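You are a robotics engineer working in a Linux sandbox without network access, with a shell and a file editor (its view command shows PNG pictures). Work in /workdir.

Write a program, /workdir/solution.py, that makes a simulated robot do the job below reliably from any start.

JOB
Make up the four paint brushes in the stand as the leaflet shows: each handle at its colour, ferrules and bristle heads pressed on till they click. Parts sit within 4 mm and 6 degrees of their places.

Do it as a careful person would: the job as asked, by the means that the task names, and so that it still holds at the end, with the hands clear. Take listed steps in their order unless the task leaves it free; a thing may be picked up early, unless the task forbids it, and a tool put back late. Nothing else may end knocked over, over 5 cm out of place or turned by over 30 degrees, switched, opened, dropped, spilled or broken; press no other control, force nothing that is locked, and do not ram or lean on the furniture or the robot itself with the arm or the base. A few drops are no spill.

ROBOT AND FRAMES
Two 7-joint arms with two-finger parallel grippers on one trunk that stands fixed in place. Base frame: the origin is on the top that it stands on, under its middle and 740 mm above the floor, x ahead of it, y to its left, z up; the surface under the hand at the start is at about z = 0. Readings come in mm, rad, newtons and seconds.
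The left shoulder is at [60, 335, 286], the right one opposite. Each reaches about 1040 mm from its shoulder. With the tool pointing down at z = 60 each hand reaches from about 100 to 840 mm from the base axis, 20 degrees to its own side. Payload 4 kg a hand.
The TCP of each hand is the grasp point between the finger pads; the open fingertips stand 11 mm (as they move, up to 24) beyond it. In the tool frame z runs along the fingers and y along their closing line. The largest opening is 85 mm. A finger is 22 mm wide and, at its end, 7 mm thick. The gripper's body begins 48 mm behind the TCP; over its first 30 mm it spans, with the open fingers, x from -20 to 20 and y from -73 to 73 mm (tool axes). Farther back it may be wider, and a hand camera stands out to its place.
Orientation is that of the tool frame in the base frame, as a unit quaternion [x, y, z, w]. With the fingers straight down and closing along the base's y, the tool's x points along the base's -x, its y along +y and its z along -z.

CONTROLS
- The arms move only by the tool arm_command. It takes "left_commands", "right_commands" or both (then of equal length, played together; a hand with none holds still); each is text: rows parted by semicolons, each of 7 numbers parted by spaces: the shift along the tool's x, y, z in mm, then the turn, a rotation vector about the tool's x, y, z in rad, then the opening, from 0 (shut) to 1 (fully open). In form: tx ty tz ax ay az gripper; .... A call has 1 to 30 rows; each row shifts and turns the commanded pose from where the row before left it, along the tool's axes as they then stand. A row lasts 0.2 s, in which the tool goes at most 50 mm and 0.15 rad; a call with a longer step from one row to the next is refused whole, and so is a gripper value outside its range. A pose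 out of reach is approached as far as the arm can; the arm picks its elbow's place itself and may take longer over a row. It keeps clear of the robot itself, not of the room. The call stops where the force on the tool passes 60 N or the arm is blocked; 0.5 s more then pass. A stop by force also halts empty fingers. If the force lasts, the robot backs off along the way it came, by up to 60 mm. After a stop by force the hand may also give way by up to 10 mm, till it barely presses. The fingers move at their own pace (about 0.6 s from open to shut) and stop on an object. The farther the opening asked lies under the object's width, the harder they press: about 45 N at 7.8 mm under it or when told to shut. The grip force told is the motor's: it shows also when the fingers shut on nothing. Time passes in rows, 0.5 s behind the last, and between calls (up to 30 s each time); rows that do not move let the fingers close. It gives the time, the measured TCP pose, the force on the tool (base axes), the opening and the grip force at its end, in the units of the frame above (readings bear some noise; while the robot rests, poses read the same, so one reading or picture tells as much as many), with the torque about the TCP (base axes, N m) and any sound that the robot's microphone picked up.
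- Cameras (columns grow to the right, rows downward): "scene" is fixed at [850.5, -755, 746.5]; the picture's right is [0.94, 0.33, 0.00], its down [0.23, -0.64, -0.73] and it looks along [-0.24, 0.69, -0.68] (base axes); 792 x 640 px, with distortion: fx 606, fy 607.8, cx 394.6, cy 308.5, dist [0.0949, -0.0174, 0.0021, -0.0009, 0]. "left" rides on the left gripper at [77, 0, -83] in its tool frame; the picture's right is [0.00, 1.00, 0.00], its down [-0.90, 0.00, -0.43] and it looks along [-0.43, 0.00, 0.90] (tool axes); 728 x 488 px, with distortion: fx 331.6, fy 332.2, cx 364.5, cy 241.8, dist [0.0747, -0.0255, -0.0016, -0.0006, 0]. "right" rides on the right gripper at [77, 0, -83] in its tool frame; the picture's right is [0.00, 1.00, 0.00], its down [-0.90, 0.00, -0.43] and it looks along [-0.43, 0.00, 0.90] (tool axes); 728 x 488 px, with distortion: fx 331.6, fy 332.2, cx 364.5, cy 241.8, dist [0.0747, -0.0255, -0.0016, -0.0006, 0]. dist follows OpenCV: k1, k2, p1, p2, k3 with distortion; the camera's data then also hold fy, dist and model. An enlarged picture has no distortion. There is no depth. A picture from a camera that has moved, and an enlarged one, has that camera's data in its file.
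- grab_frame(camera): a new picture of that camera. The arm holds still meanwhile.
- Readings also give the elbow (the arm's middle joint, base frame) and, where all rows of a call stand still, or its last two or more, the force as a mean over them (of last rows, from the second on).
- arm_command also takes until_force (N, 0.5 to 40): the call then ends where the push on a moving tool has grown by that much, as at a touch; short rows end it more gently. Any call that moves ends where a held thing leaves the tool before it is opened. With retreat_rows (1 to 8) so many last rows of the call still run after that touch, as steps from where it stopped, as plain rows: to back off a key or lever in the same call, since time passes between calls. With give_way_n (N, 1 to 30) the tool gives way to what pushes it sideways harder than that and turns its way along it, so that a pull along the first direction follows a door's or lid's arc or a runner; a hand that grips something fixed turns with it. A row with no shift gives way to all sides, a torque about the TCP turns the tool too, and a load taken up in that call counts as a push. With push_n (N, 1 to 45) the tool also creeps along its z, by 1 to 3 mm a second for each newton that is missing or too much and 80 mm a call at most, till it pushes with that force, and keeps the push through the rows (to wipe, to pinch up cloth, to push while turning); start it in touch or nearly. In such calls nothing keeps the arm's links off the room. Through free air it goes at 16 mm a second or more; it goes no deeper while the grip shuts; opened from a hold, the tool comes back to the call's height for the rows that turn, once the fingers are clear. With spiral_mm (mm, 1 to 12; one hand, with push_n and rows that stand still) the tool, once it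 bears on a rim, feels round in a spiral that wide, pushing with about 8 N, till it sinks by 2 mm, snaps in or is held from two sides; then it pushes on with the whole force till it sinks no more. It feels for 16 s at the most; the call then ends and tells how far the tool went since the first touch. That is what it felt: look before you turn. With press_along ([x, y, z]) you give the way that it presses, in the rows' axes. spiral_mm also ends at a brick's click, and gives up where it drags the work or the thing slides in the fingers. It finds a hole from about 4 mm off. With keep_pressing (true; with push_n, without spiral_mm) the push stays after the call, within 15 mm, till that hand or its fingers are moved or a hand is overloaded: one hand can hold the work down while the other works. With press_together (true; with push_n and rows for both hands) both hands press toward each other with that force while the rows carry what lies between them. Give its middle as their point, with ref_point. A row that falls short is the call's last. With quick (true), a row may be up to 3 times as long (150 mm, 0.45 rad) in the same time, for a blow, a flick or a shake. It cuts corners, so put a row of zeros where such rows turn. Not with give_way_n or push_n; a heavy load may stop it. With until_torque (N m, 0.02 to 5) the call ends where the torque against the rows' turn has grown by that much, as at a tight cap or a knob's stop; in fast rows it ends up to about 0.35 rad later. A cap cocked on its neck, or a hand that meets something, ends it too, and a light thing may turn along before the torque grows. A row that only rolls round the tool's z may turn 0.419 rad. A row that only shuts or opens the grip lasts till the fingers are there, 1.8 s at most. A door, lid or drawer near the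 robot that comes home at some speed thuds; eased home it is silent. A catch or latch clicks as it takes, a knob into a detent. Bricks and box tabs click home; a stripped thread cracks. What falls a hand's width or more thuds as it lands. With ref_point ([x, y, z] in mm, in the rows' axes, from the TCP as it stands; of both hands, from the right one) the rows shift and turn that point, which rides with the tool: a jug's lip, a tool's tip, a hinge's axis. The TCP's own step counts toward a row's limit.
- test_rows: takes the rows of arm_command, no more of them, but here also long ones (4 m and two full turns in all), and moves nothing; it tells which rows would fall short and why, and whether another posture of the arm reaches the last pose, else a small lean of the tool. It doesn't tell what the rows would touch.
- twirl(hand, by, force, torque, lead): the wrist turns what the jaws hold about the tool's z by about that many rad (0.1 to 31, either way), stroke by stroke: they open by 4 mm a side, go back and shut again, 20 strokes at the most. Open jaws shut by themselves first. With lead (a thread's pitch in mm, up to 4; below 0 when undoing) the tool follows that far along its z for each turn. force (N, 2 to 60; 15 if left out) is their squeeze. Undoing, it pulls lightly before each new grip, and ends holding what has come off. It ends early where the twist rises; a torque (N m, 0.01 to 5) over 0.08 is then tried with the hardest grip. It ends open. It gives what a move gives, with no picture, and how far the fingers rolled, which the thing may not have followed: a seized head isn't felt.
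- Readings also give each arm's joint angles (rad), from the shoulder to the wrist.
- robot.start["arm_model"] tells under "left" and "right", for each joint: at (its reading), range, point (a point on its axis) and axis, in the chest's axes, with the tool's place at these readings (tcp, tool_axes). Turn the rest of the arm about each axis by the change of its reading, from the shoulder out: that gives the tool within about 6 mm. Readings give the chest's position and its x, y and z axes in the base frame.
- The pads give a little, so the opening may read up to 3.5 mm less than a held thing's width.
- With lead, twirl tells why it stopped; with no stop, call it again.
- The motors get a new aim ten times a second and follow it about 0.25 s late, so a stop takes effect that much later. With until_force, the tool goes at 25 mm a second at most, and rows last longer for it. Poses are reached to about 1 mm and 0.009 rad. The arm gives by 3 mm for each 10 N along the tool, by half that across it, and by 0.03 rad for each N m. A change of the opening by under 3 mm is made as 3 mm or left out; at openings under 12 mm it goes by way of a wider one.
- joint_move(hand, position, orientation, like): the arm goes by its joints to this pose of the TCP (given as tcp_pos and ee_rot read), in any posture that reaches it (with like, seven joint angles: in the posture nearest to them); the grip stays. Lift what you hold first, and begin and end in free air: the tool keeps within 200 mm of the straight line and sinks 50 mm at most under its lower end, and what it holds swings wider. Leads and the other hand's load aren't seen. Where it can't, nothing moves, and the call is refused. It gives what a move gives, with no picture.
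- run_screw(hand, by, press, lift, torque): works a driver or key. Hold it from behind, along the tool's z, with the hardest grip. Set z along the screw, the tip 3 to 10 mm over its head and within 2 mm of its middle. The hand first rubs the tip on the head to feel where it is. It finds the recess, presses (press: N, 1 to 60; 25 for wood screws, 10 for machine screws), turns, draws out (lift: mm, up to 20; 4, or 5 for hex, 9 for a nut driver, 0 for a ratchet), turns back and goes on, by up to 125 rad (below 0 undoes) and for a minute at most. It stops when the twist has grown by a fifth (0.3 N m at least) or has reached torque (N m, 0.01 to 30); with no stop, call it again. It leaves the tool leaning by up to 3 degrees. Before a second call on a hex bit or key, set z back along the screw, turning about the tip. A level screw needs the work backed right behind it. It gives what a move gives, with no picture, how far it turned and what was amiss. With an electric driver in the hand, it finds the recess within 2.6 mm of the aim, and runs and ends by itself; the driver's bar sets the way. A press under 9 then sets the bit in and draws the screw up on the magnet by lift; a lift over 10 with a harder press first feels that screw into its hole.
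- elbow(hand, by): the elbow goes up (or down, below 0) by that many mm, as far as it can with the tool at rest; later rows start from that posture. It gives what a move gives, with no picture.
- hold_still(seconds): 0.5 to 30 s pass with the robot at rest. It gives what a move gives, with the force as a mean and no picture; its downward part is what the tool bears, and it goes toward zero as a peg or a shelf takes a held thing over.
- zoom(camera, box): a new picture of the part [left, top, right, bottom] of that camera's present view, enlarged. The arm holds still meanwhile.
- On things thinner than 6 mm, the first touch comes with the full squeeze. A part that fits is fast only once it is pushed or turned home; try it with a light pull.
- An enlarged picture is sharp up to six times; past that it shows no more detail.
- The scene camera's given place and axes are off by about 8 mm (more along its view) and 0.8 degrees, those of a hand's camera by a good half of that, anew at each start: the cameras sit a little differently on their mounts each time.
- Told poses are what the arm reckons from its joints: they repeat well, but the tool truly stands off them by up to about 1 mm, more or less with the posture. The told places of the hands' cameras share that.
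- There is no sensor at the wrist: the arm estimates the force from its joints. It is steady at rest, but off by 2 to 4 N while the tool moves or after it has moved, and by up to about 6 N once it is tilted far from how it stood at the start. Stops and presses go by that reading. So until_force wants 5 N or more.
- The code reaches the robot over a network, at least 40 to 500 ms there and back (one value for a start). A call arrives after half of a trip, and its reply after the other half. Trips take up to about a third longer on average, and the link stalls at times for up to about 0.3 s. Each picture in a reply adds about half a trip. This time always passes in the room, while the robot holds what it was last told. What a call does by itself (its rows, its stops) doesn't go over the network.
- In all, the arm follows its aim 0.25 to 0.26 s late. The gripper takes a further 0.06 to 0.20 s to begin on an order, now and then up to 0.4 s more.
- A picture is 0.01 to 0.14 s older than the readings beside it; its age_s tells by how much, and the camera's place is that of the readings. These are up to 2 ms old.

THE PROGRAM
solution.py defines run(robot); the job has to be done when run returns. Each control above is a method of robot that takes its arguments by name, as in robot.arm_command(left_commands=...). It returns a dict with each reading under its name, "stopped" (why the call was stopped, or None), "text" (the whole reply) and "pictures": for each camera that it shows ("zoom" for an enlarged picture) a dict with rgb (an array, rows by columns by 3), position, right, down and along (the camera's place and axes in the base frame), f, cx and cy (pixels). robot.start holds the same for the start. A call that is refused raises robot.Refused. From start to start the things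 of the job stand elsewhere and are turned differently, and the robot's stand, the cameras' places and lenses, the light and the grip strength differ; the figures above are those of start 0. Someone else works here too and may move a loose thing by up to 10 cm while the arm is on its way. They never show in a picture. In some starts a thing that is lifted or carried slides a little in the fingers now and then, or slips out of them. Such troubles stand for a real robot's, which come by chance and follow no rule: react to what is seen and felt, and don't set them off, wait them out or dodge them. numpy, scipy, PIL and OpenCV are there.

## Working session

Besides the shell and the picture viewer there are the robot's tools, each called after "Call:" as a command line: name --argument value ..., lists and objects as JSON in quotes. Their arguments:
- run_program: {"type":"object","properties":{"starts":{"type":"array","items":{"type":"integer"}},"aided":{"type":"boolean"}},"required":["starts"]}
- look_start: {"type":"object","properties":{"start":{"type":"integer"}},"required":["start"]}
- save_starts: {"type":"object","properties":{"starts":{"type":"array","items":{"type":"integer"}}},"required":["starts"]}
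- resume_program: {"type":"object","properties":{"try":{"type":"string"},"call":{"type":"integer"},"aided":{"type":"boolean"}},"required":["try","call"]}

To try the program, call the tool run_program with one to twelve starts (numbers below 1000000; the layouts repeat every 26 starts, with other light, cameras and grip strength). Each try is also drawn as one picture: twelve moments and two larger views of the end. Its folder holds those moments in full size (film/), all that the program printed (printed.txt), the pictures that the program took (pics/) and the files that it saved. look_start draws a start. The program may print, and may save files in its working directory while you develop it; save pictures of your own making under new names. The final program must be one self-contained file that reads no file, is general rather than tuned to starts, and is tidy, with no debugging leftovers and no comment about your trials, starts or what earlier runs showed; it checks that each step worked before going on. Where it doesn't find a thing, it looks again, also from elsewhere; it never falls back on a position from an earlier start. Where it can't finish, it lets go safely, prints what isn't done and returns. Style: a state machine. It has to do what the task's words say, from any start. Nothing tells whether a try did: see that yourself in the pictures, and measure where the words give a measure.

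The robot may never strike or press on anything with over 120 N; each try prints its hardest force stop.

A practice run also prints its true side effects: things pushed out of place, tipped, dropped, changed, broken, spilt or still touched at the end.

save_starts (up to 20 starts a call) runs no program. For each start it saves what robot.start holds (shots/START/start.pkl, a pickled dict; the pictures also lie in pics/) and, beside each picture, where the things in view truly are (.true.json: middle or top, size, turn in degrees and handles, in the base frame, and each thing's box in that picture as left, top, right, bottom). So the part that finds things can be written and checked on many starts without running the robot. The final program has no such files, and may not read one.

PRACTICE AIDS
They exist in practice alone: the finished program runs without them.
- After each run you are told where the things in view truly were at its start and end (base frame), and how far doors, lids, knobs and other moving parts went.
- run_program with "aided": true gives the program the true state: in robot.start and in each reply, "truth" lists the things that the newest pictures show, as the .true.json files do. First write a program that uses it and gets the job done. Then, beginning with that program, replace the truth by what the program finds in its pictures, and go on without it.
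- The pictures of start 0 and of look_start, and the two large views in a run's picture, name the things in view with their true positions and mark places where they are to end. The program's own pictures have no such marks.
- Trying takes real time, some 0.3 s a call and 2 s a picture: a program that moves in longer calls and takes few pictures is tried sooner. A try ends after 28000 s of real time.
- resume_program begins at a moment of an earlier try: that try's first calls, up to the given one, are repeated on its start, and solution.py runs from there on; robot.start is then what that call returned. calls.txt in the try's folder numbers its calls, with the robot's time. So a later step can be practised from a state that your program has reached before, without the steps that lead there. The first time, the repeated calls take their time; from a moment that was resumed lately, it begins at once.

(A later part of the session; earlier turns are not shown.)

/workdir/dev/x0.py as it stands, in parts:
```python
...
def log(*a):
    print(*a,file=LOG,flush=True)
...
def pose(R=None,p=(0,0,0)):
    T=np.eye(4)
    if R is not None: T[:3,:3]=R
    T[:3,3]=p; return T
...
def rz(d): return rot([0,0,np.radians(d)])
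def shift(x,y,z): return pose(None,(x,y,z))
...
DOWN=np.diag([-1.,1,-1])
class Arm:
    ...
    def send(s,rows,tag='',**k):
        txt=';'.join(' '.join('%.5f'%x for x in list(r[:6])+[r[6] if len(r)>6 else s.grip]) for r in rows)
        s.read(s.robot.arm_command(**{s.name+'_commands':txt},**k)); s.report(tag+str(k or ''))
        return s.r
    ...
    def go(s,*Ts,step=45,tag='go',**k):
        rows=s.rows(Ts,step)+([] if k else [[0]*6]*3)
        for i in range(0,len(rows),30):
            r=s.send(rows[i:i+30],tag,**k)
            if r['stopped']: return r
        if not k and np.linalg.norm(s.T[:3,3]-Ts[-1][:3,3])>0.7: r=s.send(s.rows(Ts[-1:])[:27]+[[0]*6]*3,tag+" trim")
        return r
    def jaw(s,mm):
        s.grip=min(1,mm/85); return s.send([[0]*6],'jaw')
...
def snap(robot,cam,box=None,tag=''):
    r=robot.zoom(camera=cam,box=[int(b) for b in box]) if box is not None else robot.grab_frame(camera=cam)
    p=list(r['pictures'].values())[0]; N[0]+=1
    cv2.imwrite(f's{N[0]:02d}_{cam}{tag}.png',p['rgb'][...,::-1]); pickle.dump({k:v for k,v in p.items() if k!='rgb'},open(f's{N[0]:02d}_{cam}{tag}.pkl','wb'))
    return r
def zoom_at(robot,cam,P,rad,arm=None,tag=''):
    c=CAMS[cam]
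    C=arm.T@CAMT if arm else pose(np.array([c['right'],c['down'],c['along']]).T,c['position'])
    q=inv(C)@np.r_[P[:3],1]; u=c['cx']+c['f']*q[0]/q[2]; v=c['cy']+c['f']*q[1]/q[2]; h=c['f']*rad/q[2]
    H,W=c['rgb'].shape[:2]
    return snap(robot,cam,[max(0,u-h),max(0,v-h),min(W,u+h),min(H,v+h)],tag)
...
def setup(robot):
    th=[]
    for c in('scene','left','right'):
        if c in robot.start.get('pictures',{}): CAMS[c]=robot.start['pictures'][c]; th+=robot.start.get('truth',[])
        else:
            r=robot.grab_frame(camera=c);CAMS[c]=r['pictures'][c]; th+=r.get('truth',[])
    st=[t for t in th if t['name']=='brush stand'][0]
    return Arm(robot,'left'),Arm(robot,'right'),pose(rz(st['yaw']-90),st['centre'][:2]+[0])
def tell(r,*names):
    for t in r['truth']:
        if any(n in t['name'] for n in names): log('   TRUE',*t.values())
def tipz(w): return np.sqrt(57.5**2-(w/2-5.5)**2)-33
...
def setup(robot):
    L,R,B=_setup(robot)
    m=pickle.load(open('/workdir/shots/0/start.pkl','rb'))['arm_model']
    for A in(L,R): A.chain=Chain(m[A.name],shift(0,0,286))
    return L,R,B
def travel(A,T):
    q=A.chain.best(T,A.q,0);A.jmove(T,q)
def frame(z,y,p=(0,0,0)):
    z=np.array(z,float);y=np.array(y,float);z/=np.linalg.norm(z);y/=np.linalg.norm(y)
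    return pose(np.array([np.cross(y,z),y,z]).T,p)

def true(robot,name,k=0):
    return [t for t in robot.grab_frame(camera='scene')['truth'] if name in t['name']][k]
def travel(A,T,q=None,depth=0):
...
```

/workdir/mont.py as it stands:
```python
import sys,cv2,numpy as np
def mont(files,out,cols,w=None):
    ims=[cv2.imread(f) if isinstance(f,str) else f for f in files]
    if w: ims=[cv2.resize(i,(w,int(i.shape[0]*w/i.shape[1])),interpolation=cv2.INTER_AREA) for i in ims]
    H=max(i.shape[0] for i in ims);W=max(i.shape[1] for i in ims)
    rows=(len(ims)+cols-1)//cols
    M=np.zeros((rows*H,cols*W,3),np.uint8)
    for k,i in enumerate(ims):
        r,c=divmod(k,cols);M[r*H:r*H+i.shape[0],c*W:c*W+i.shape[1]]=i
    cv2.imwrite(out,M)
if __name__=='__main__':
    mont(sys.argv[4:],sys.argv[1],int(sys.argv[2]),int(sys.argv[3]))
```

View /workdir/m1.png

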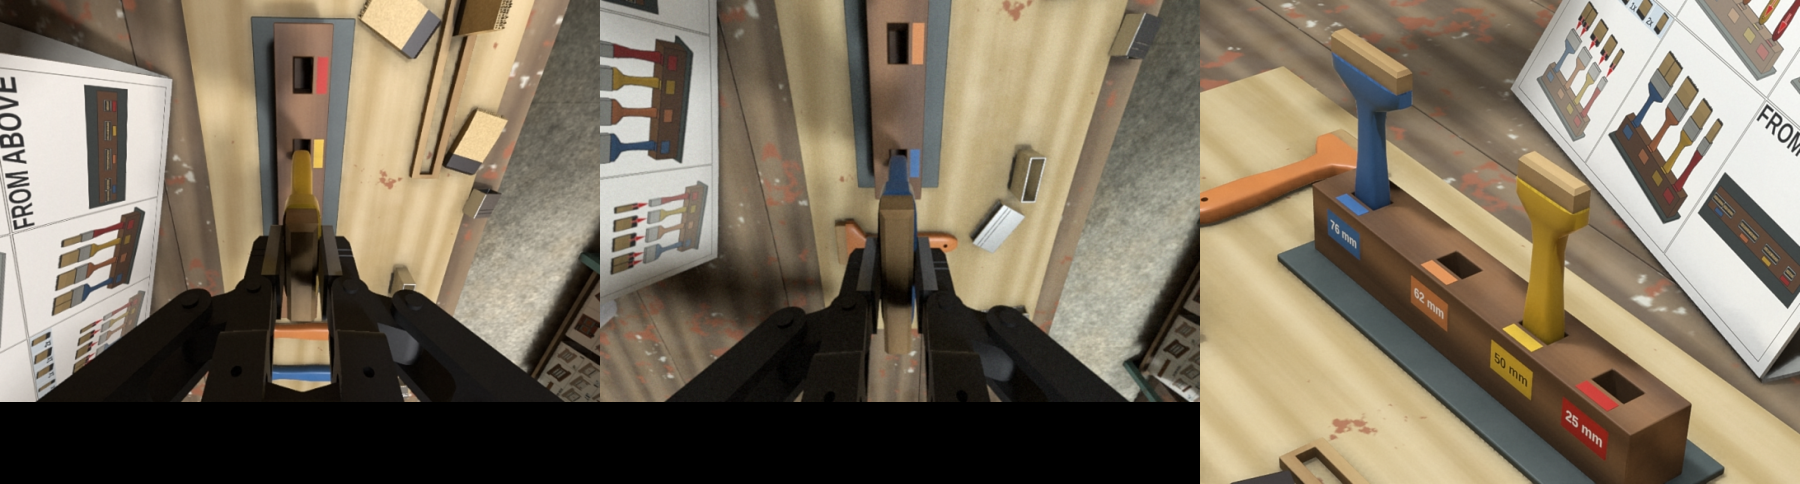

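```bash
cd /workdir; cat dev/x0.py - > solution.py <<'E'
def press(A,T,names):
    true(A.robot,names[0])
    tell(A.go(T),*names)
    snap(A.robot,A.name,[244,140,484,400]);true(A.robot,names[0])
    tell(A.go(shift(0,0,-25)@T,until_force=7,step=2),*names)
    for f in(15,30,45):
        r=A.send([[0]*6]*6,push_n=f);tell(r,*names)
    A.jaw(35)
    tell(A.go(A.T@shift(0,0,-40)),*names)
def run(robot):
    L,R,B=setup(robot)
    GF=frame([0,0,-1],[0,1,0],(0,0,18))@shift(0,0,-tipz(17))
    P=pose(rz(90),true(robot,'medium tin')['centre'])@shift(0,0,-17)
    R.jaw(35);travel(R,shift(0,0,120)@P@GF);R.go(shift(0,0,25)@P@GF)
    P=pose(rz(90),true(robot,'medium tin')['centre'])@shift(0,0,-17);R.go(shift(0,0,25)@P@GF)
    R.go(P@GF,until_force=10);R.jaw(0);R.go(shift(-50,100,180)@P@GF)
    S=B@pose(rz(90),(0,59.5,187))
    press(R,S@GF,['medium tin','yellow'])
    # double ferrule
    P=frame([np.sin(.1745),-np.cos(.1745),0],[0,0,1],true(robot,'double')['centre'][:2]+[17.5])@shift(0,0,-17)
    GA=frame([0,-1,0],[1,0,0],(0,-6.5,12))@shift(0,0,-tipz(80))
    R.jaw(85);R.go(shift(100,-50,-20)@R.T);travel(R,shift(0,0,120)@P@GA);R.go(shift(0,0,25)@P@GA);R.go(P@GA,until_force=10);tell(R.jaw(0),'double')
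    R.go(shift(0,0,150)@P@GA)
    sg=-1
    H=frame([0,-sg,1],[0,sg,1],(650,0,220))
    travel(R,H@GA);L.jaw(32)
    GB=frame([0,0,-1],[0,-1,0],(0,0,18))@shift(0,0,-tipz(17))
    log(H@GB)
    travel(L,H@GB@shift(0,0,-50));snap(robot,'left');snap(robot,'right')
    L.go(H@GB,until_force=10);tell(L.jaw(0),'double')
    zoom_at(robot,'scene',H@[0,10,20,1],110)
    R.jaw(85);R.go(R.T@shift(0,0,-70))
    travel(R,pose(DOWN@rz(90*sg),(480,330*sg,330)))
    S=B@pose(rz(90),(0,-124.5,187))
    travel(L,shift(40,0,40)@S@GF)
    press(L,S@GF,['double','blue'])
    GH=frame([0,0,-1],[0,1,0],(0,0,24))@shift(0,0,-tipz(12))
    P=pose(rz(90),true(robot,'medium bri')['centre'])@shift(0,0,-35)
    travel(L,shift(0,0,200)@P@GH);L.go(shift(0,0,55)@P@GH);L.go(P@GH,until_force=10);tell(L.jaw(0),'medium bri');L.go(shift(0,0,220)@P@GH)
    S=B@pose(rz(90),(0,59.5,207))
    L.go(shift(0,0,20)@S@GH)
    press(L,S@GH,['medium','yellow'])
    zoom_at(robot,'scene',B@[0,-30,190,1],110)
E
```

```text
(no output)
```

Call:
resume_program --try "runs/009_start1" --call 65 --aided true

```text
start 1: the program ran to its end; ended at 296 s after 80 calls; force stops 0; side effects: none; picture: runs/010_start1/film.png
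truly, at the start (base frame, mm): blue brush handle middle [532.0, -325.0, 17.0], turned 90.0 degrees; orange brush handle middle [532.0, -220.0, 17.0], turned 90.0 degrees; yellow brush handle middle [532.0, 290.0, 17.0], turned 90.0 degrees; red brush handle middle [532.0, 380.0, 17.0], turned 90.0 degrees; double tin ferrule middle [693.0, -365.0, 18.0], turned 10.0 degrees; twin bristle head middle [729.0, 93.0, 15.0], turned 164.0 degrees; twin bristle head middle [624.0, 208.0, 15.0], turned -120.0 degrees; wide tin ferrule middle [662.0, -195.0, 18.0], turned -119.0 degrees; wide bristle head middle [683.0, 226.0, 44.0], turned 90.0 degrees; medium tin ferrule middle [683.0, -120.0, 26.0], turned 90.0 degrees; medium bristle head middle [683.0, 312.0, 44.0], turned 90.0 degrees; narrow tin ferrule middle [762.0, 16.0, 13.0], turned -8.0 degrees; narrow bristle head middle [683.0, 379.0, 44.0], turned 90.0 degrees; brush leaflet middle [244.0, -22.0, 133.0], turned 74.0 degrees; brush stand middle [533.0, 35.0, 40.0], turned 90.0 degrees; brush job board middle [583.0, 35.0, 9.0], turned 90.0 degrees
truly, at the end (base frame, mm): blue brush handle middle [533.0, -90.0, 102.0], turned 90.0 degrees; orange brush handle middle [532.0, -220.0, 17.0], turned 90.0 degrees; yellow brush handle middle [534.0, 95.0, 102.0], turned 90.0 degrees; red brush handle middle [532.0, 380.0, 17.0], turned 90.0 degrees; double tin ferrule middle [533.0, -90.0, 185.0], turned -90.0 degrees; twin bristle head middle [729.0, 93.0, 15.0], turned 164.0 degrees; twin bristle head middle [624.0, 208.0, 15.0], turned -120.0 degrees; wide tin ferrule middle [662.0, -195.0, 18.0], turned -119.0 degrees; wide bristle head middle [683.0, 226.0, 44.0], turned 90.0 degrees; medium tin ferrule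 middle [537.0, 95.0, 185.0], turned 90.0 degrees; medium bristle head middle [537.0, 95.0, 218.0], turned 90.0 degrees; narrow tin ferrule middle [763.0, 16.0, 13.0], turned -8.0 degrees; narrow bristle head middle [683.0, 379.0, 44.0], turned 90.0 degrees; brush stand middle [533.0, 35.0, 40.0], turned 90.0 degrees; brush job board middle [583.0, 35.0, 9.0], turned 90.0 degrees; brush leaflet middle [244.0, -22.0, 133.0], turned 74.0 degrees
```

```bash
cd /workdir; d=$(ls -d runs/* | tail -1); cat $d/log.txt | sed 's/stopped in row.*asked.*/TOUCH/; s/\.0\b//g; s/\[[0-9]*, 1[27], \(163\|34\|69\)\]//'; rm -f m1.png; python3 mont.py m1.png 4 480 $d/s0*.png; tail -1 $d/calls.txt
```

```text
jaw r [ 480.3 -330.2  329.7] F [ 2.   0.2 -0.4] M [0.09, 0.24, 0.12] w 35.7 0
go{'until_force': 10} r [ 683.4 -119.8   50.9] F [ 1.6 -1.   1.6] M [0.15, 0.14, 0.23] w 35.7 0
jaw r [ 683.1 -119.9   51.9] F [ 1.6 -0.7  0.7] M [0.21, 0.21, 0.06] w 16.8 43.4
   TRUE yellow brush handle [533, 95, 102]  90 0 [20, 183]
   TRUE medium tin ferrule [532, 94, 204]  90 1 [186, 221]
go{'until_force': 7} r [534.   94.6 212. ] F [ 1.4 -1.7  2.5] M [0.37, 0.23, 0.33] w 16.8 43.7 TOUCH
   TRUE yellow brush handle [533, 95, 102]  90 0 [20, 183]
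   TRUE medium tin ferrule [534, 94, 186]  90 0 [169, 204]
{'push_n': 15} r [534.4  95.4 211.8] F [ 1.  -2.  15.3] M [0.17, 0.58, 0.25] w 16.8 43.8
   TRUE yellow brush handle [533, 95, 101]  90 0 [20, 183]
   TRUE medium tin ferrule [534, 95, 186]  90 1 [169, 204]
{'push_n': 30} r [535.3  96.4 211.2] F [-0.7 -1.6 29.6] M [-0.18, 0.47, 0.26] w 16.8 43.7
   TRUE yellow brush handle [534, 96, 101]  90 1 [19, 183]
   TRUE medium tin ferrule [535, 96, 185]  90 1 [168, 203]
{'push_n': 45} r [536.2  98.1 209.4] F [-2.9 -3.9 43. ] M [0.19, 0.53, 0.32] w 17.1 43.6 heard: snap
   TRUE yellow brush handle [534, 96, 101]  90 2 [19, 183]
   TRUE medium tin ferrule [536, 98, 185]  90 1 [167, 202]
jaw r [535.5  98.  209.6] F [ 0.5 -0.8 -1.6] M [0.36, 0.03, 0.2] w 34.8 0
   TRUE yellow brush handle [533, 95, 102]  90 1 [20, 183]
   TRUE medium tin ferrule [533, 96, 185]  90 1 [168, 202]
jaw r [534.   96.9 249.5] F [ 1.6 -1.2 -2.5] M [0.27, 0.15, 0.09] w 85.3 0.2
go{'until_force': 10} r [ 691.8 -359.7   23.4] F [1.  0.3 0. ] M [-0.06, 0.11, 0.34] w 85.3 0
jaw r [ 692.3 -359.9   23.7] F [ 1.8 -0.3  0.4] M [0.24, 0.27, 0.34] w 80 43.6
   TRUE double tin ferrule [693, -365, 18]  10 90 [9, 26]
refused it found no way there; nothing moved [-0.06  0.89 -0.02  0.89  0.02  1.36  1.78] [ 0.19  0.83 -0.    1.13 -0.85  1.17 -1.42]
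jaw l [479.6 330.  329.9] F [ 0.  -0.2  0.2] M [0.3, 0.11, -0.02] w 31.6 0.1
[[ -1.     0.     0.   650.  ]
 [  0.     0.71  -0.71  30.  ]
 [  0.    -0.71  -0.71 250.  ]
 [  0.     0.     0.     1.  ]]
go{'until_force': 10} l [649.2  29.8 249.1] F [ 0.  -0.2 -1.1] M [-0.02, 0.19, -0.17] w 31.6 0.1
jaw l [649.1  29.8 249. ] F [ 0.3  0.4 -1. ] M [-0.22, 0.23, -0.34] w 16.8 43.9
   TRUE double tin ferrule [649, 13, 233]  -180 45 [214, 251]
jaw r [649.8   3.8 233.2] F [2.6 0.1 0.1] M [0.05, -0.06, 0.58] w 85.3 0.1
refused it found no way there; nothing moved [ 0.13  0.8  -0.    1.14 -0.84  1.22 -2.96] [ 0.69  1.01  0.    0.34 -0.    1.79  0.89]
refused it found no way there; nothing moved [ 0.41  0.9  -0.02  0.74 -0.41  1.51 -1.05] [ 0.69  1.01  0.    0.34 -0.    1.79  0.89]
   TRUE blue brush handle [533, -90, 102]  90 0 [20, 183]
   TRUE double tin ferrule [532, -90, 206]  -90 0 [188, 223]
go{'until_force': 7} l [533.5 -89.4 209.9] F [ 0.4 -0.9  1. ] M [0.36, 0.18, -0.07] w 16.8 43.4 TOUCH
   TRUE blue brush handle [533, -90, 102]  90 0 [20, 183]
   TRUE double tin ferrule [533, -90, 186]  -90 0 [169, 203]
{'push_n': 15} l [533.7 -89.8 209.6] F [-0.5  0.  14.7] M [0.59, 0.45, -0.09] w 16.8 43.9
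   TRUE blue brush handle [533, -90, 101]  90 0 [20, 183]
   TRUE double tin ferrule [533, -91, 186]  -90 0 [169, 203]
{'push_n': 30} l [535.1 -91.1 209.1] F [-3.1  0.9 29.7] M [0.43, 0.5, 0.04] w 16.8 44.2
   TRUE blue brush handle [534, -91, 101]  90 1 [19, 183]
   TRUE double tin ferrule [535, -92, 185]  -90 0 [168, 203]
{'push_n': 45} l [535.9 -92.5 207.4] F [-4.5  2.8 43.2] M [0.23, 0.7, 0.16] w 17.1 43.7 heard: snap
   TRUE blue brush handle [534, -91, 101]  90 2 [19, 184]
   TRUE double tin ferrule [535, -93, 185]  -90 1 [167, 203]
jaw l [535.5 -92.5 207.6] F [-0.6 -0.9 -1. ] M [0.22, 0.06, 0.07] w 34.8 0
   TRUE blue brush handle [533, -90, 102]  90 1 [20, 183]
   TRUE double tin ferrule [533, -91, 185]  -90 1 [168, 203]
go{'until_force': 10} l [682.5 312.   57.3] F [-1.  -0.6  0. ] M [0.26, 0.09, 0.1] w 34.8 0.2
jaw l [682.6 312.   57.5] F [-0.8 -0.8  0.2] M [0.31, 0.06, 0.07] w 12.5 44.2
   TRUE medium bristle head [682, 312, 44]  90 1 [9, 78]
   TRUE yellow brush handle [533, 95, 102]  90 0 [20, 183]
   TRUE medium tin ferrule [533, 95, 185]  90 0 [168, 202]
   TRUE medium bristle head [533, 94, 241]  90 1 [206, 276]
go{'until_force': 7} l [533.9  94.2 243.5] F [-0.1  0.3 -0.7] M [0.18, 0.03, 0.03] w 12.5 43.4 TOUCH
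   TRUE yellow brush handle [533, 95, 102]  89 0 [20, 183]
   TRUE medium tin ferrule [534, 94, 185]  89 0 [168, 202]
   TRUE medium bristle head [533, 94, 230]  90 0 [195, 264]
{'push_n': 15} l [534.9  93.8 236.7] F [-1.5  0.4 12.8] M [0.14, -0.07, 0.07] w 12.5 43.6
   TRUE yellow brush handle [534, 94, 101]  90 1 [20, 183]
   TRUE medium tin ferrule [535, 94, 185]  90 1 [168, 202]
   TRUE medium bristle head [534, 94, 223]  90 1 [188, 257]
{'push_n': 30} l [536.   93.1 231.4] F [-2.4  2.2 29.4] M [0.35, 0.2, 0.04] w 12.5 43.6 heard: snap
   TRUE yellow brush handle [534, 94, 101]  90 1 [19, 183]
   TRUE medium tin ferrule [536, 93, 185]  90 1 [167, 202]
   TRUE medium bristle head [536, 93, 217]  90 1 [183, 252]
{'push_n': 45} l [537.   92.9 231. ] F [-3.7  3.2 44.3] M [0.37, 0.43, -0.01] w 12.5 43.3
   TRUE yellow brush handle [535, 94, 101]  90 2 [19, 183]
   TRUE medium tin ferrule [537, 93, 185]  90 2 [167, 202]
   TRUE medium bristle head [537, 93, 217]  90 1 [182, 252]
jaw l [537.4  92.8 230.4] F [-0.4  0.8 -0.3] M [0.05, -0.07, 0.01] w 35.1 0
   TRUE yellow brush handle [534, 95, 102]  90 1 [20, 183]
   TRUE medium tin ferrule [537, 95, 185]  90 1 [168, 202]
   TRUE medium bristle head [537, 95, 218]  90 0 [183, 252]
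142 295.9 s zoom
```

View /workdir/m1.png

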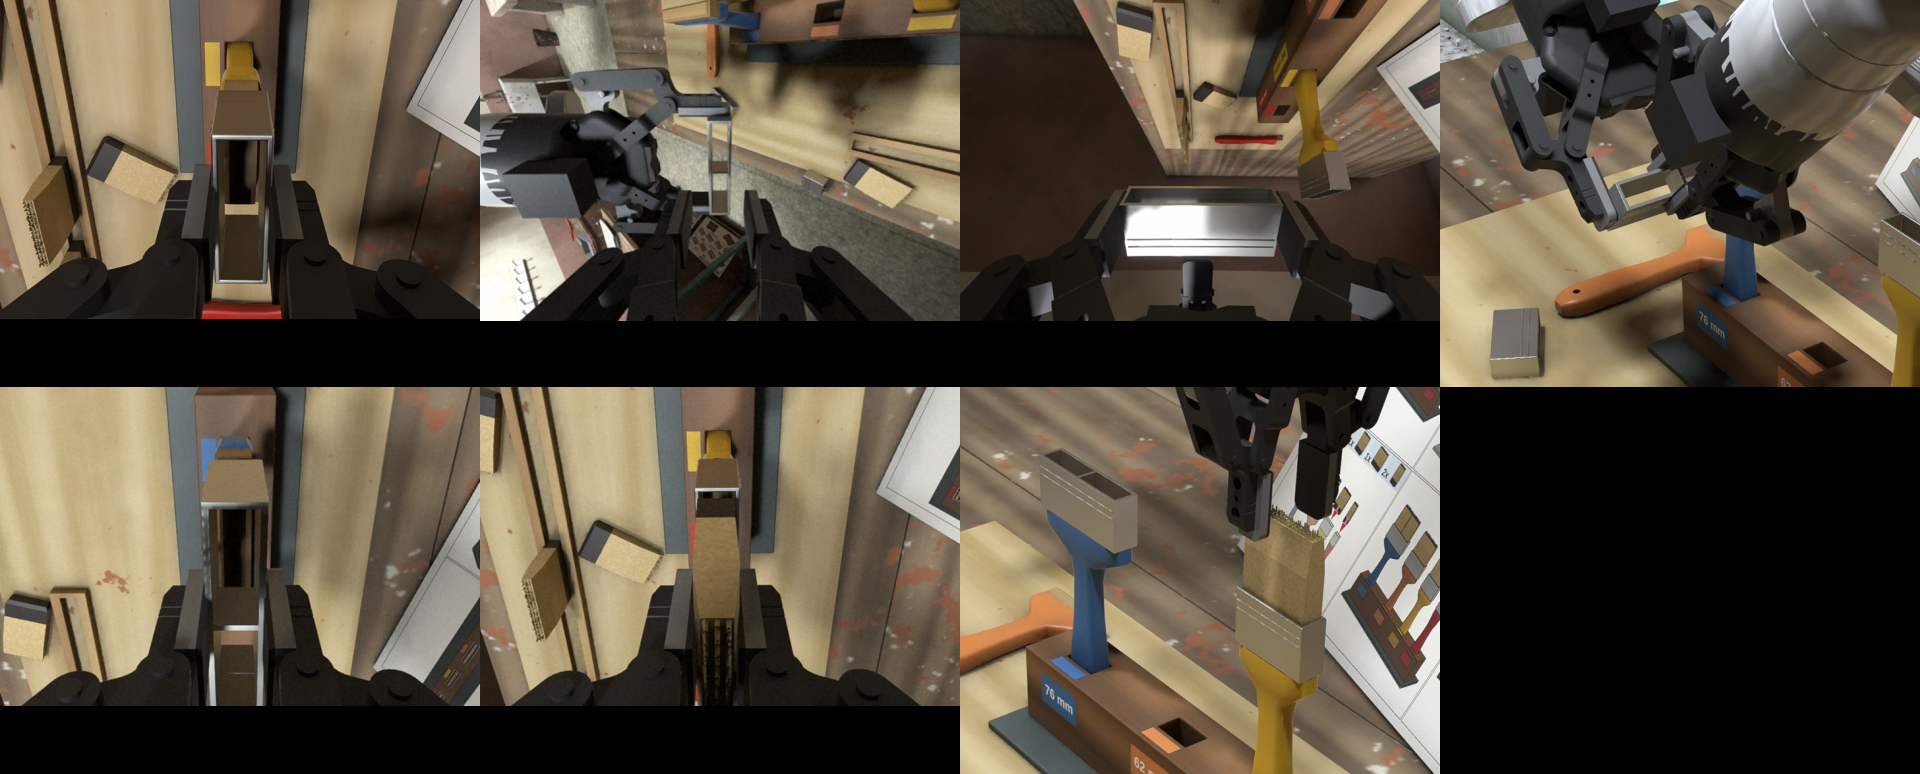

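```bash
cd /workdir; cat > src/a_geometry.py <<'E'
"""Make up four paint brushes in their stand: handles, then ferrules, then bristle heads.

A part that lies flat is picked up by its sides and passed to the other hand, which
takes it from its top end by its faces; a part that stands is taken that way at once.
All poses come from fitting edge models of the things to the cameras' pictures.
Lengths are in mm; poses are 4 x 4 matrices, in the base frame unless said otherwise.
"""
import itertools
from dataclasses import dataclass, field
from functools import cached_property, lru_cache

import cv2
import numpy as np
from scipy import ndimage
from scipy.optimize import least_squares
from scipy.spatial.transform import Rotation


# ---------------------------------------------------------------- geometry

X, Y, Z = np.eye(3)
inv = np.linalg.inv
norm = np.linalg.norm


def pose(rotation=None, origin=(0, 0, 0)):
    result = np.eye(4)
    if rotation is not None:
        result[:3, :3] = rotation
    result[:3, 3] = origin
    return result


def shift(x=0.0, y=0.0, z=0.0):
    return pose(None, (x, y, z))


def rotation(vector):
    return cv2.Rodrigues(np.array(vector, float))[0]


def turn(axis, degrees):
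    return pose(rotation(np.radians(degrees) * np.asarray(axis)))


def unit(vectors):
    return vectors / (norm(vectors, axis=-1, keepdims=True) + 1e-12)


def frame(z, y, origin=(0, 0, 0)):
    """The pose with this z axis, and its y axis as near to y as can be."""
    z = unit(np.asarray(z, float))
    x = unit(np.cross(y, z))
    return pose(np.column_stack([x, np.cross(z, x), z]), origin)


def moved(transform, points):
    return np.asarray(points, float) @ transform[:3, :3].T + transform[:3, 3]


def from_step(step):
    """The pose of six numbers: a shift and a rotation vector."""
    return pose(rotation(step[3:]), step[:3])


def to_step(transform):
    return np.r_[transform[:3, 3], Rotation.from_matrix(transform[:3, :3]).as_rotvec()]


def spread(mm, degrees):
    """Standard deviations of a step; each argument is one number or three."""
    return np.r_[np.broadcast_to(mm, 3), np.radians(np.broadcast_to(degrees, 3))]


def between(a, b, share):
    step = to_step(inv(a) @ b)
    return a @ from_step(step * share)


class Boxes:
    """A set of oriented boxes, for clearances and lines of sight."""

    def __init__(self, middles, axes, halves):
        self.middles, self.axes, self.halves = middles, axes, halves

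    @classmethod
    def of(cls, *spans):
        """Axis-aligned boxes, each given as (x0, x1, y0, y1, z0, z1)."""
        spans = np.array(spans, float).reshape(-1, 3, 2)
        return cls(spans.mean(2), np.tile(np.eye(3), (len(spans), 1, 1)), np.ptp(spans, axis=2) / 2)

    def at(self, transform):
        return Boxes(moved(transform, self.middles), transform[:3, :3] @ self.axes, self.halves)

    def grown(self, by):
        return Boxes(self.middles, self.axes, self.halves + by)

    def __add__(self, other):
        return Boxes(np.r_[self.middles, other.middles], np.r_[self.axes, other.axes],
                     np.r_[self.halves, other.halves])

    def corners(self):
        signs = np.array(list(itertools.product((-1, 1), repeat=3)))
        offsets = np.einsum("bij,bcj->bci", self.axes, signs * self.halves[:, None])
        return (self.middles[:, None] + offsets).reshape(-1, 3)

    def gap(self, other, far=60.0):
        """A lower bound of the least distance to the other boxes, below 0 where they overlap."""
        apart = other.middles[None] - self.middles[:, None]
        reach = norm(self.halves, axis=1)[:, None] + norm(other.halves, axis=1)
        i, j = np.nonzero(norm(apart, axis=2) - reach < far)
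        if not len(i):
            return far
        a, b = self.axes[i], other.axes[j]
        rows_a, rows_b = a.transpose(0, 2, 1), b.transpose(0, 2, 1)
        across = np.cross(rows_a[:, :, None], rows_b[:, None]).reshape(-1, 9, 3)
        across = np.where(norm(across, axis=2, keepdims=True) > 1e-3, unit(across), rows_a[:, :1])
        ways = np.concatenate([rows_a, rows_b, across], axis=1)
        gaps = (np.abs(ways @ apart[i, j][..., None]) - np.abs(ways @ a) @ self.halves[i][..., None]
                - np.abs(ways @ b) @ other.halves[j][..., None])
        return min(far, gaps.max(axis=1).min())

    def hide(self, points, eye):
        """Which of the points cannot be seen from the eye."""
        start = np.einsum("pbi,bij->pbj", points[:, None] - self.middles, self.axes)
        ray = np.einsum("pi,bij->pbj", eye - points, self.axes) + 1e-9
        first, second = (-self.halves - start) / ray, (self.halves - start) / ray
        enter, leave = np.minimum(first, second).max(2), np.maximum(first, second).min(2)
        return ((np.maximum(enter, 0) < leave) & (leave < 1)).any(1)


E
cat > src/d_arm.py <<'E'
# ---------------------------------------------------------------- the arms

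class Trouble(Exception):
    """A step did not work; the state machine makes things safe and tries again."""


class Chain:
    """The kinematics of one arm."""

    SWIVELS = np.radians(np.arange(-50, 51, 10))

    def __init__(self, model, chest):
        self.points, self.axes = [], []
        undo = chest
        for point, axis, angle in zip(model["point"], model["axis"], model["at"]):
            axis = unit(np.array(axis))
            self.points.append(moved(undo, point))
            self.axes.append(undo[:3, :3] @ axis)
            undo = undo @ self.about(np.array(point), axis, -angle)
        self.zero = undo @ pose(np.array(model["tool_axes"]).T, model["tcp"])
        self.signs = np.sign([axis[1] + axis[2] for axis in self.axes])
        self.limits = np.array(model["range"])
        self.shoulder = np.r_[self.points[0][:2], self.points[1][2]]
        self.upper, self.fore, self.hand = np.diff([self.points[k][2] for k in (1, 3, 5)] + [self.zero[2, 3]])

    @staticmethod
    def about(point, axis, angle):
        spin = rotation(axis * angle)
        return pose(spin, point - spin @ point)

    def forward(self, joints):
        """The tool's pose and the elbow's place."""
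        total = np.eye(4)
        for k in range(7):
            if k == 3:
                elbow = moved(total, self.points[3])
            total = total @ self.about(self.points[k], self.axes[k], joints[k])
        return total @ self.zero, elbow

    def links(self, tool, elbow):
        """Boxes round the upper arm and the forearm."""
        wrist = moved(tool, -self.hand * Z)
        boxes = Boxes.of()
        for a, b in ((self.shoulder + 0.3 * (elbow - self.shoulder), elbow), (elbow, wrist)):
            boxes += Boxes.of((-46, 46, -46, 46, -40, norm(b - a) + 40)).at(frame(b - a, np.cross(b - a, Z + 0.01), a))
        return boxes

    def posture(self, tool):
        """(cost, joints) of the easiest elbow-up posture that gives this pose, or None."""
        to_wrist = moved(tool, -self.hand * Z) - self.shoulder
        cosine = (to_wrist @ to_wrist - self.upper ** 2 - self.fore ** 2) / (2 * self.upper * self.fore)
        if not np.cos(self.limits[3, 1] - 0.06) < cosine < np.cos(0.3):
            return None
        bend, line = np.arccos(cosine), unit(to_wrist)
        up = unit(Z - line * line[2])
        out = np.outer(np.cos(self.SWIVELS), up) + np.outer(np.sin(self.SWIVELS), np.cross(line, up))
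        raised = np.arctan2(self.fore * np.sin(bend), self.upper + self.fore * cosine)
        z, y = line * np.cos(raised) + out * np.sin(raised), np.cross(out, line)
        upper = np.stack([np.cross(y, z), y, z], axis=2)
        wrist = (upper @ rotation(bend * Y)).transpose(0, 2, 1) @ tool[:3, :3] @ self.zero[:3, :3].T
        ahead, back = self.euler(upper, 1), self.euler(upper, -1)
        shoulder = np.where(np.abs(ahead[:, 2:]) < np.pi / 2, ahead, back)
        joints = np.column_stack([shoulder, np.full(len(out), bend), self.euler(wrist, 1)]) * self.signs
        room = np.delete(np.minimum(joints - self.limits[:, 0], self.limits[:, 1] - joints), 3, axis=1).min(1)
        cost = (np.abs(self.SWIVELS) + 3 * np.maximum(0, 0.4 - room) + 3 * np.maximum(0, 0.5 - joints[:, 5])
                + 3 * max(0, 0.6 - bend, bend - 2.3) + 0.1 * np.abs(joints[:, 6]))
        cost[(room < 0.08) | (joints[:, 5] < 0.2) | (np.abs(joints[:, 4]) > 2.3)] = np.inf
        best = cost.argmin()
        return (cost[best], joints[best]) if np.isfinite(cost[best]) else None

    @staticmethod
    def euler(turns, branch):
        """Angles about z, y and z again."""
        return np.column_stack([np.arctan2(branch * turns[:, 1, 2], branch * turns[:, 0, 2]),
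                                branch * np.arccos(np.clip(turns[:, 2, 2], -1, 1)),
                                np.arctan2(branch * turns[:, 2, 1], -branch * turns[:, 2, 0])])

    def effort(self, *tools):
        """The cost of going through these nearby poses in one posture; infinite if out of reach."""
        postures = []
        for tool in tools:
            postures.append(self.posture(tool))
            if postures[-1] is None or abs(postures[-1][1][6] - postures[0][1][6]) > 1.5:
                return np.inf
        return max(cost for cost, _ in postures)


FULL_OPENING = 85.0


def tip_reach(opening):
    """How far the fingertips stand beyond the TCP."""
    return np.sqrt(57.5 ** 2 - (opening / 2 - 5.5) ** 2) - 33


@lru_cache(maxsize=None)
def finger_boxes(opening):
    tip, pad = tip_reach(opening), opening / 2
    pieces = ((11, 7, 38, 0), (9, 13, 40, 6), (15, 31, 64, 36))
    return Boxes.of(*[(-half, half, side * pad, side * (pad + thick), tip - rear, tip - front)
                      for side in (-1, 1) for half, thick, rear, front in pieces])


HAND_BODY = Boxes.of((-20, 20, -73, 73, -92, -44), (-38, 38, -42, 42, -140, -72), (-43, 43, -43, 43, -350, -140),
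                     (-58, -35, -17, 17, -130, -78), (66, 104, -14, 14, -120, -74), (35, 76, -46, 46, -168, -118))


def hand_boxes(opening):
    return finger_boxes(round(opening)) + HAND_BODY


class Arm:
    """One arm with its gripper: its readings and its plain moves."""

    def __init__(self, robot, name):
        start = robot.start
        self.robot, self.name = robot, name
        self.side = 1 if name == "left" else -1
        self.chain = Chain(start["arm_model"][name], pose(np.array(start["chest axes"]).T, start["chest position"]))
        self.load = None
        self.grip = None
        self.read(start)
        self.asked = FULL_OPENING
        self.camera = Camera(robot, name, self)

    def read(self, reply):
        """Take over the readings of a reply; the load rides along, at `grip` in the tool frame."""
        get = lambda key: reply[f"{self.name}_{key}"]
        self.tool = pose(Rotation.from_quat(get("ee_rot")).as_matrix(), get("tcp_pos"))
        self.joints, self.elbow = np.array(get("joint angles")), np.array(get("elbow"))
        self.force, self.opening = np.array(get("contact_force")), get("width")
        if self.load:
            self.load.pose = self.tool @ self.grip
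        dev_reply(self, reply)  #DEV
        return reply

    def boxes(self):
        return hand_boxes(self.opening).at(self.tool) + self.chain.links(self.tool, self.elbow)

    def send(self, steps, **options):
        """Play rows, in as many calls as they need; returns the last reply."""
        for first in range(0, len(steps), 30):
            rows = (" ".join(f"{value:.5f}" for value in (*step, self.asked / FULL_OPENING))
                    for step in steps[first:first + 30])
            reply = self.read(self.robot.arm_command(**{f"{self.name}_commands": ";".join(rows)}, **options))
            if reply["stopped"]:
                break
        if self.load and self.opening < 4:
            raise Trouble(f"the {self.load.name} slipped out of the {self.name} hand")
        return reply

    def steps_along(self, poses, pace):
        """Rows from the present pose through the given ones, easing in and out."""
        poses = [self.tool, *poses]
        legs = [to_step(inv(a) @ b) for a, b in zip(poses, poses[1:])]
        marks = np.cumsum([0] + [max(norm(leg[:3]) / pace, norm(leg[3:]) / 0.14, 1e-6) for leg in legs])
        count = int(np.ceil(marks[-1] + 1.2)) if marks[-1] > 0.2 else 1
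        speeds = np.ones(count)
        speeds[0], speeds[-1] = 0.5, 0.3
        places = np.interp(np.cumsum(speeds) / speeds.sum() * marks[-1], marks, np.arange(len(poses)))
        legs_at = np.minimum(places.astype(int), len(legs) - 1)
        way = [self.tool] + [poses[k] @ from_step(legs[k] * (place - k)) for k, place in zip(legs_at, places)]
        return [to_step(inv(a) @ b) for a, b in zip(way, way[1:])]

    def move(self, *poses, pace=45.0):
        """Go through free air by way of these poses."""
        reply = self.send(self.steps_along(poses, pace) + [np.zeros(6)])
        if reply["stopped"]:
            raise Trouble(f"the {self.name} arm was stopped: {reply['stopped']}")

    def settle(self, goal, tolerance=0.4):
        """Go to a nearby pose and trim what is left over."""
        for _ in range(3):
            left = to_step(inv(self.tool) @ goal)
            if norm(left[:3]) < tolerance and norm(left[3:]) < tolerance / 80:
                return
            self.move(goal, pace=25.0)
        if norm(self.tool[:3, 3] - goal[:3, 3]) > 3:
            raise Trouble(f"the {self.name} hand did not get to its place")

    def feel(self, goal, force, pace=5.0):
        """Go straight toward a pose until something is touched; returns the distance left."""
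        self.send(self.steps_along([goal], pace), until_force=force)
        return norm(goal[:3, 3] - self.tool[:3, 3])

    def press_down(self, force, rows=6):
        down = self.tool[:3, :3].T @ -Z
        return self.send([np.zeros(6)] * rows, push_n=force, press_along=down.tolist())

    def set_jaws(self, opening):
        opening = float(np.clip(opening, 0, FULL_OPENING))
        if opening != self.asked or abs(opening - self.opening) > 3:
            self.asked = opening
            self.send([np.zeros(6)])

    def release(self, opening):
        self.load = None
        self.set_jaws(opening)

    def take_posture(self, goal, joints):
        """Go to a pose in the given posture, if the arm finds a way of its own."""
        try:
            self.read(self.robot.joint_move(hand=self.name, position=goal[:3, 3].tolist(), like=joints.tolist(),
                                            orientation=Rotation.from_matrix(goal[:3, :3]).as_quat().tolist()))
        except self.robot.Refused:
            return False
        return True


E
cat > dev/collect.py <<'E'
import pickle,time
LOG=open('log.txt','w')
np.set_printoptions(precision=2,suppress=True,linewidth=200)
def log(*a): print(*a,file=LOG,flush=True)
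def dev_reply(a,r):
    if r['stopped'] or 'reach' in r['text']: log(a.name,r['text'][-200:])
def told(p): return pose(np.column_stack([p['right'],p['down'],p['along']]),p['position'])
class Camera:
    def __init__(s,robot,name,arm=None):
        s.robot,s.name,s.arm=robot,name,arm;s.p=robot.start['pictures'][name];s.C=told(s.p)
        if arm: s.mount=inv(arm.tool)@s.C
    def look(s,pts,tag):
        C=s.arm.tool@s.mount if s.arm else s.C
        q=moved(inv(C),pts);uv=q[:,:2]/q[:,2:];r2=np.minimum((uv**2).sum(1,keepdims=True),1.5);d=s.p.get('dist',[0,0])
        uv=uv*(1+d[0]*r2+d[1]*r2*r2)*s.p['f']+[s.p['cx'],s.p['cy']];H,W=s.p['rgb'].shape[:2]
        box=np.r_[np.clip(uv.min(0),0,[W,H]),np.clip(uv.max(0),0,[W,H])].round().astype(int)
        if min(box[2:]-box[:2])<10: return
        r=s.robot.zoom(camera=s.name,box=box.tolist());p=r['pictures']['zoom']
        DATA.append(dict(tag=tag,cam=s.name,pic=p,tool=s.arm.tool if s.arm else None,truth=r.get('truth'),arms={a.name:(a.tool,a.elbow,a.opening) for a in ARMS}))
DATA=[];ARMS=[]
def travel(A,T):
    c,q=A.chain.posture(T);n=int(np.abs(q-A.joints).max()/0.15)+2
    e0=inv(A.chain.forward(A.joints)[0])@A.tool;e1=inv(A.chain.forward(q)[0])@T
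    A.move(*[A.chain.forward(A.joints+(q-A.joints)*s)[0]@between(e0,e1,s) for s in np.linspace(0,1,n+1)[1:]])
    log(A.name,q,A.joints-q,to_step(inv(A.tool)@T)[:3])
def viewpose(A,target,dist,yaw,tilt=0):
    # free middle of the picture aimed at the target
    C=shift(*target)@turn(Z,yaw)@frame(-Z,-X)@turn(X,tilt)@shift(z=-dist)@turn(X,-13)
    return C@inv(A.camera.mount)
def cube(p,r): return Boxes.of((-r,r,-r,r,-r*.5,r*.5)).corners()+p
def run(robot):
    t0=time.time()
    L,R=Arm(robot,'left'),Arm(robot,'right');ARMS.extend([L,R]);S=Camera(robot,'scene')
    th=robot.start['truth'];st=[t for t in th if t['name']=='brush stand'][0];yaw=st['yaw']-90
    B=shift(*st['centre'][:2])@turn(Z,yaw)
    park=lambda A:frame(-Z,-Y,(400,430*A.side,400))
    for A in ARMS: travel(A,park(A))
    SB=Boxes.of((-55,55,-180,180,9,70)).at(B).corners()
    S.look(SB,'stand')
    for v in(-280,0,280): S.look(Boxes.of((-120,250,v-170,v+170,9,30)).at(B).corners(),'over')
    for A in ARMS:
        for y,d,tl in((0,260,0),(-80,330,0),(0,220,25),(80,330,0),(140,280,0),(-140,280,0)):
            T=viewpose(A,moved(B,(0,0,70)),d,yaw+y,tl)
            if A.chain.posture(T) is None: log('no',A.name,y);continue
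            travel(A,T);A.camera.look(SB,'cal')
        travel(A,park(A))
    for A in ARMS:
        for tl in(0,5,10,15,20):
            T=viewpose(A,moved(B,(70,215*A.side,10)),470,yaw,tl)
            if A.chain.posture(T): break
        log('tilt',tl,T[:3,2],T[:3,0])
        travel(A,T)
        A.camera.look(Boxes.of((-100,255,215*A.side-250,215*A.side+250,9,30)).at(B).corners(),'over')
        for t in robot.grab_frame(camera='scene')['truth']:
            if not any(k in t['name'] for k in('handle','ferrule','head')): continue
            if moved(inv(B),t['centre'])[1]*A.side<0: continue
            for cam in(A.camera,S): cam.look(cube(t['centre'],max(t['size'])/2+12),t['name'])
        travel(A,park(A))
    pickle.dump(dict(data=DATA,truth=th,mounts={a.name:a.camera.mount for a in ARMS}),open('data.pkl','wb'))
    log('real',time.time()-t0,time.ctime())
E
cat src/a_geometry.py src/d_arm.py dev/collect.py > solution.py; python3 - <<'E'
import pickle,os
os.chdir('/tmp')
exec(open('/workdir/solution.py').read())
class R: start=pickle.load(open('/workdir/shots/0/start.pkl','rb'))
A=Arm(R,'left')
for tl in(0,25):
    T=viewpose(A,(480,0,70),260,0,tl);print(T,A.chain.posture(T));print(A.chain.forward(A.chain.posture(T)[1])[0][:3,3])
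for s in range(4):
    R.start=pickle.load(open(f'/workdir/shots/{s}/start.pkl','rb'));A=Arm(R,'left');print(to_step(A.camera.mount),A.camera.p['f'],A.camera.p['rgb'].shape,R.start['pictures']['scene']['f'])
E
df -h /workdir | tail -1
```

```text
[[  0.98   0.     0.22 422.85]
 [  0.    -1.    -0.    -0.66]
 [  0.22   0.    -0.98 231.76]
 [  0.     0.     0.     1.  ]] (np.float64(0.0940791466068805), array([ 0.84,  0.4 ,  0.  ,  1.64,  0.2 ,  0.97, -0.94]))
[422.09  -1.35 231.66]
[[  0.79   0.     0.61 359.85]
 [  0.    -1.    -0.    -0.66]
 [  0.61   0.    -0.79 192.45]
 [  0.     0.     0.     1.  ]] (np.float64(0.20400557733659974), array([ 1.24,  0.36,  0.  ,  2.09,  1.02,  0.74, -2.04]))
[358.9   -0.68 192.25]
[ 77.    -0.5  -83.6   -0.35  -0.35   1.54] 331.6 (488, 728, 3) 606.0
[ 76.63  -0.33 -84.35  -0.35  -0.35   1.54] 331.6 (488, 728, 3) 719.0
[ 76.6   -0.4  -83.6   -0.35  -0.35   1.54] 331.6 (488, 728, 3) 580.6
[ 76.53  -0.48 -83.75  -0.35  -0.35   1.54] 331.6 (488, 728, 3) 672.6
/dev/vda        252G  1.7G   80G   2% /
```

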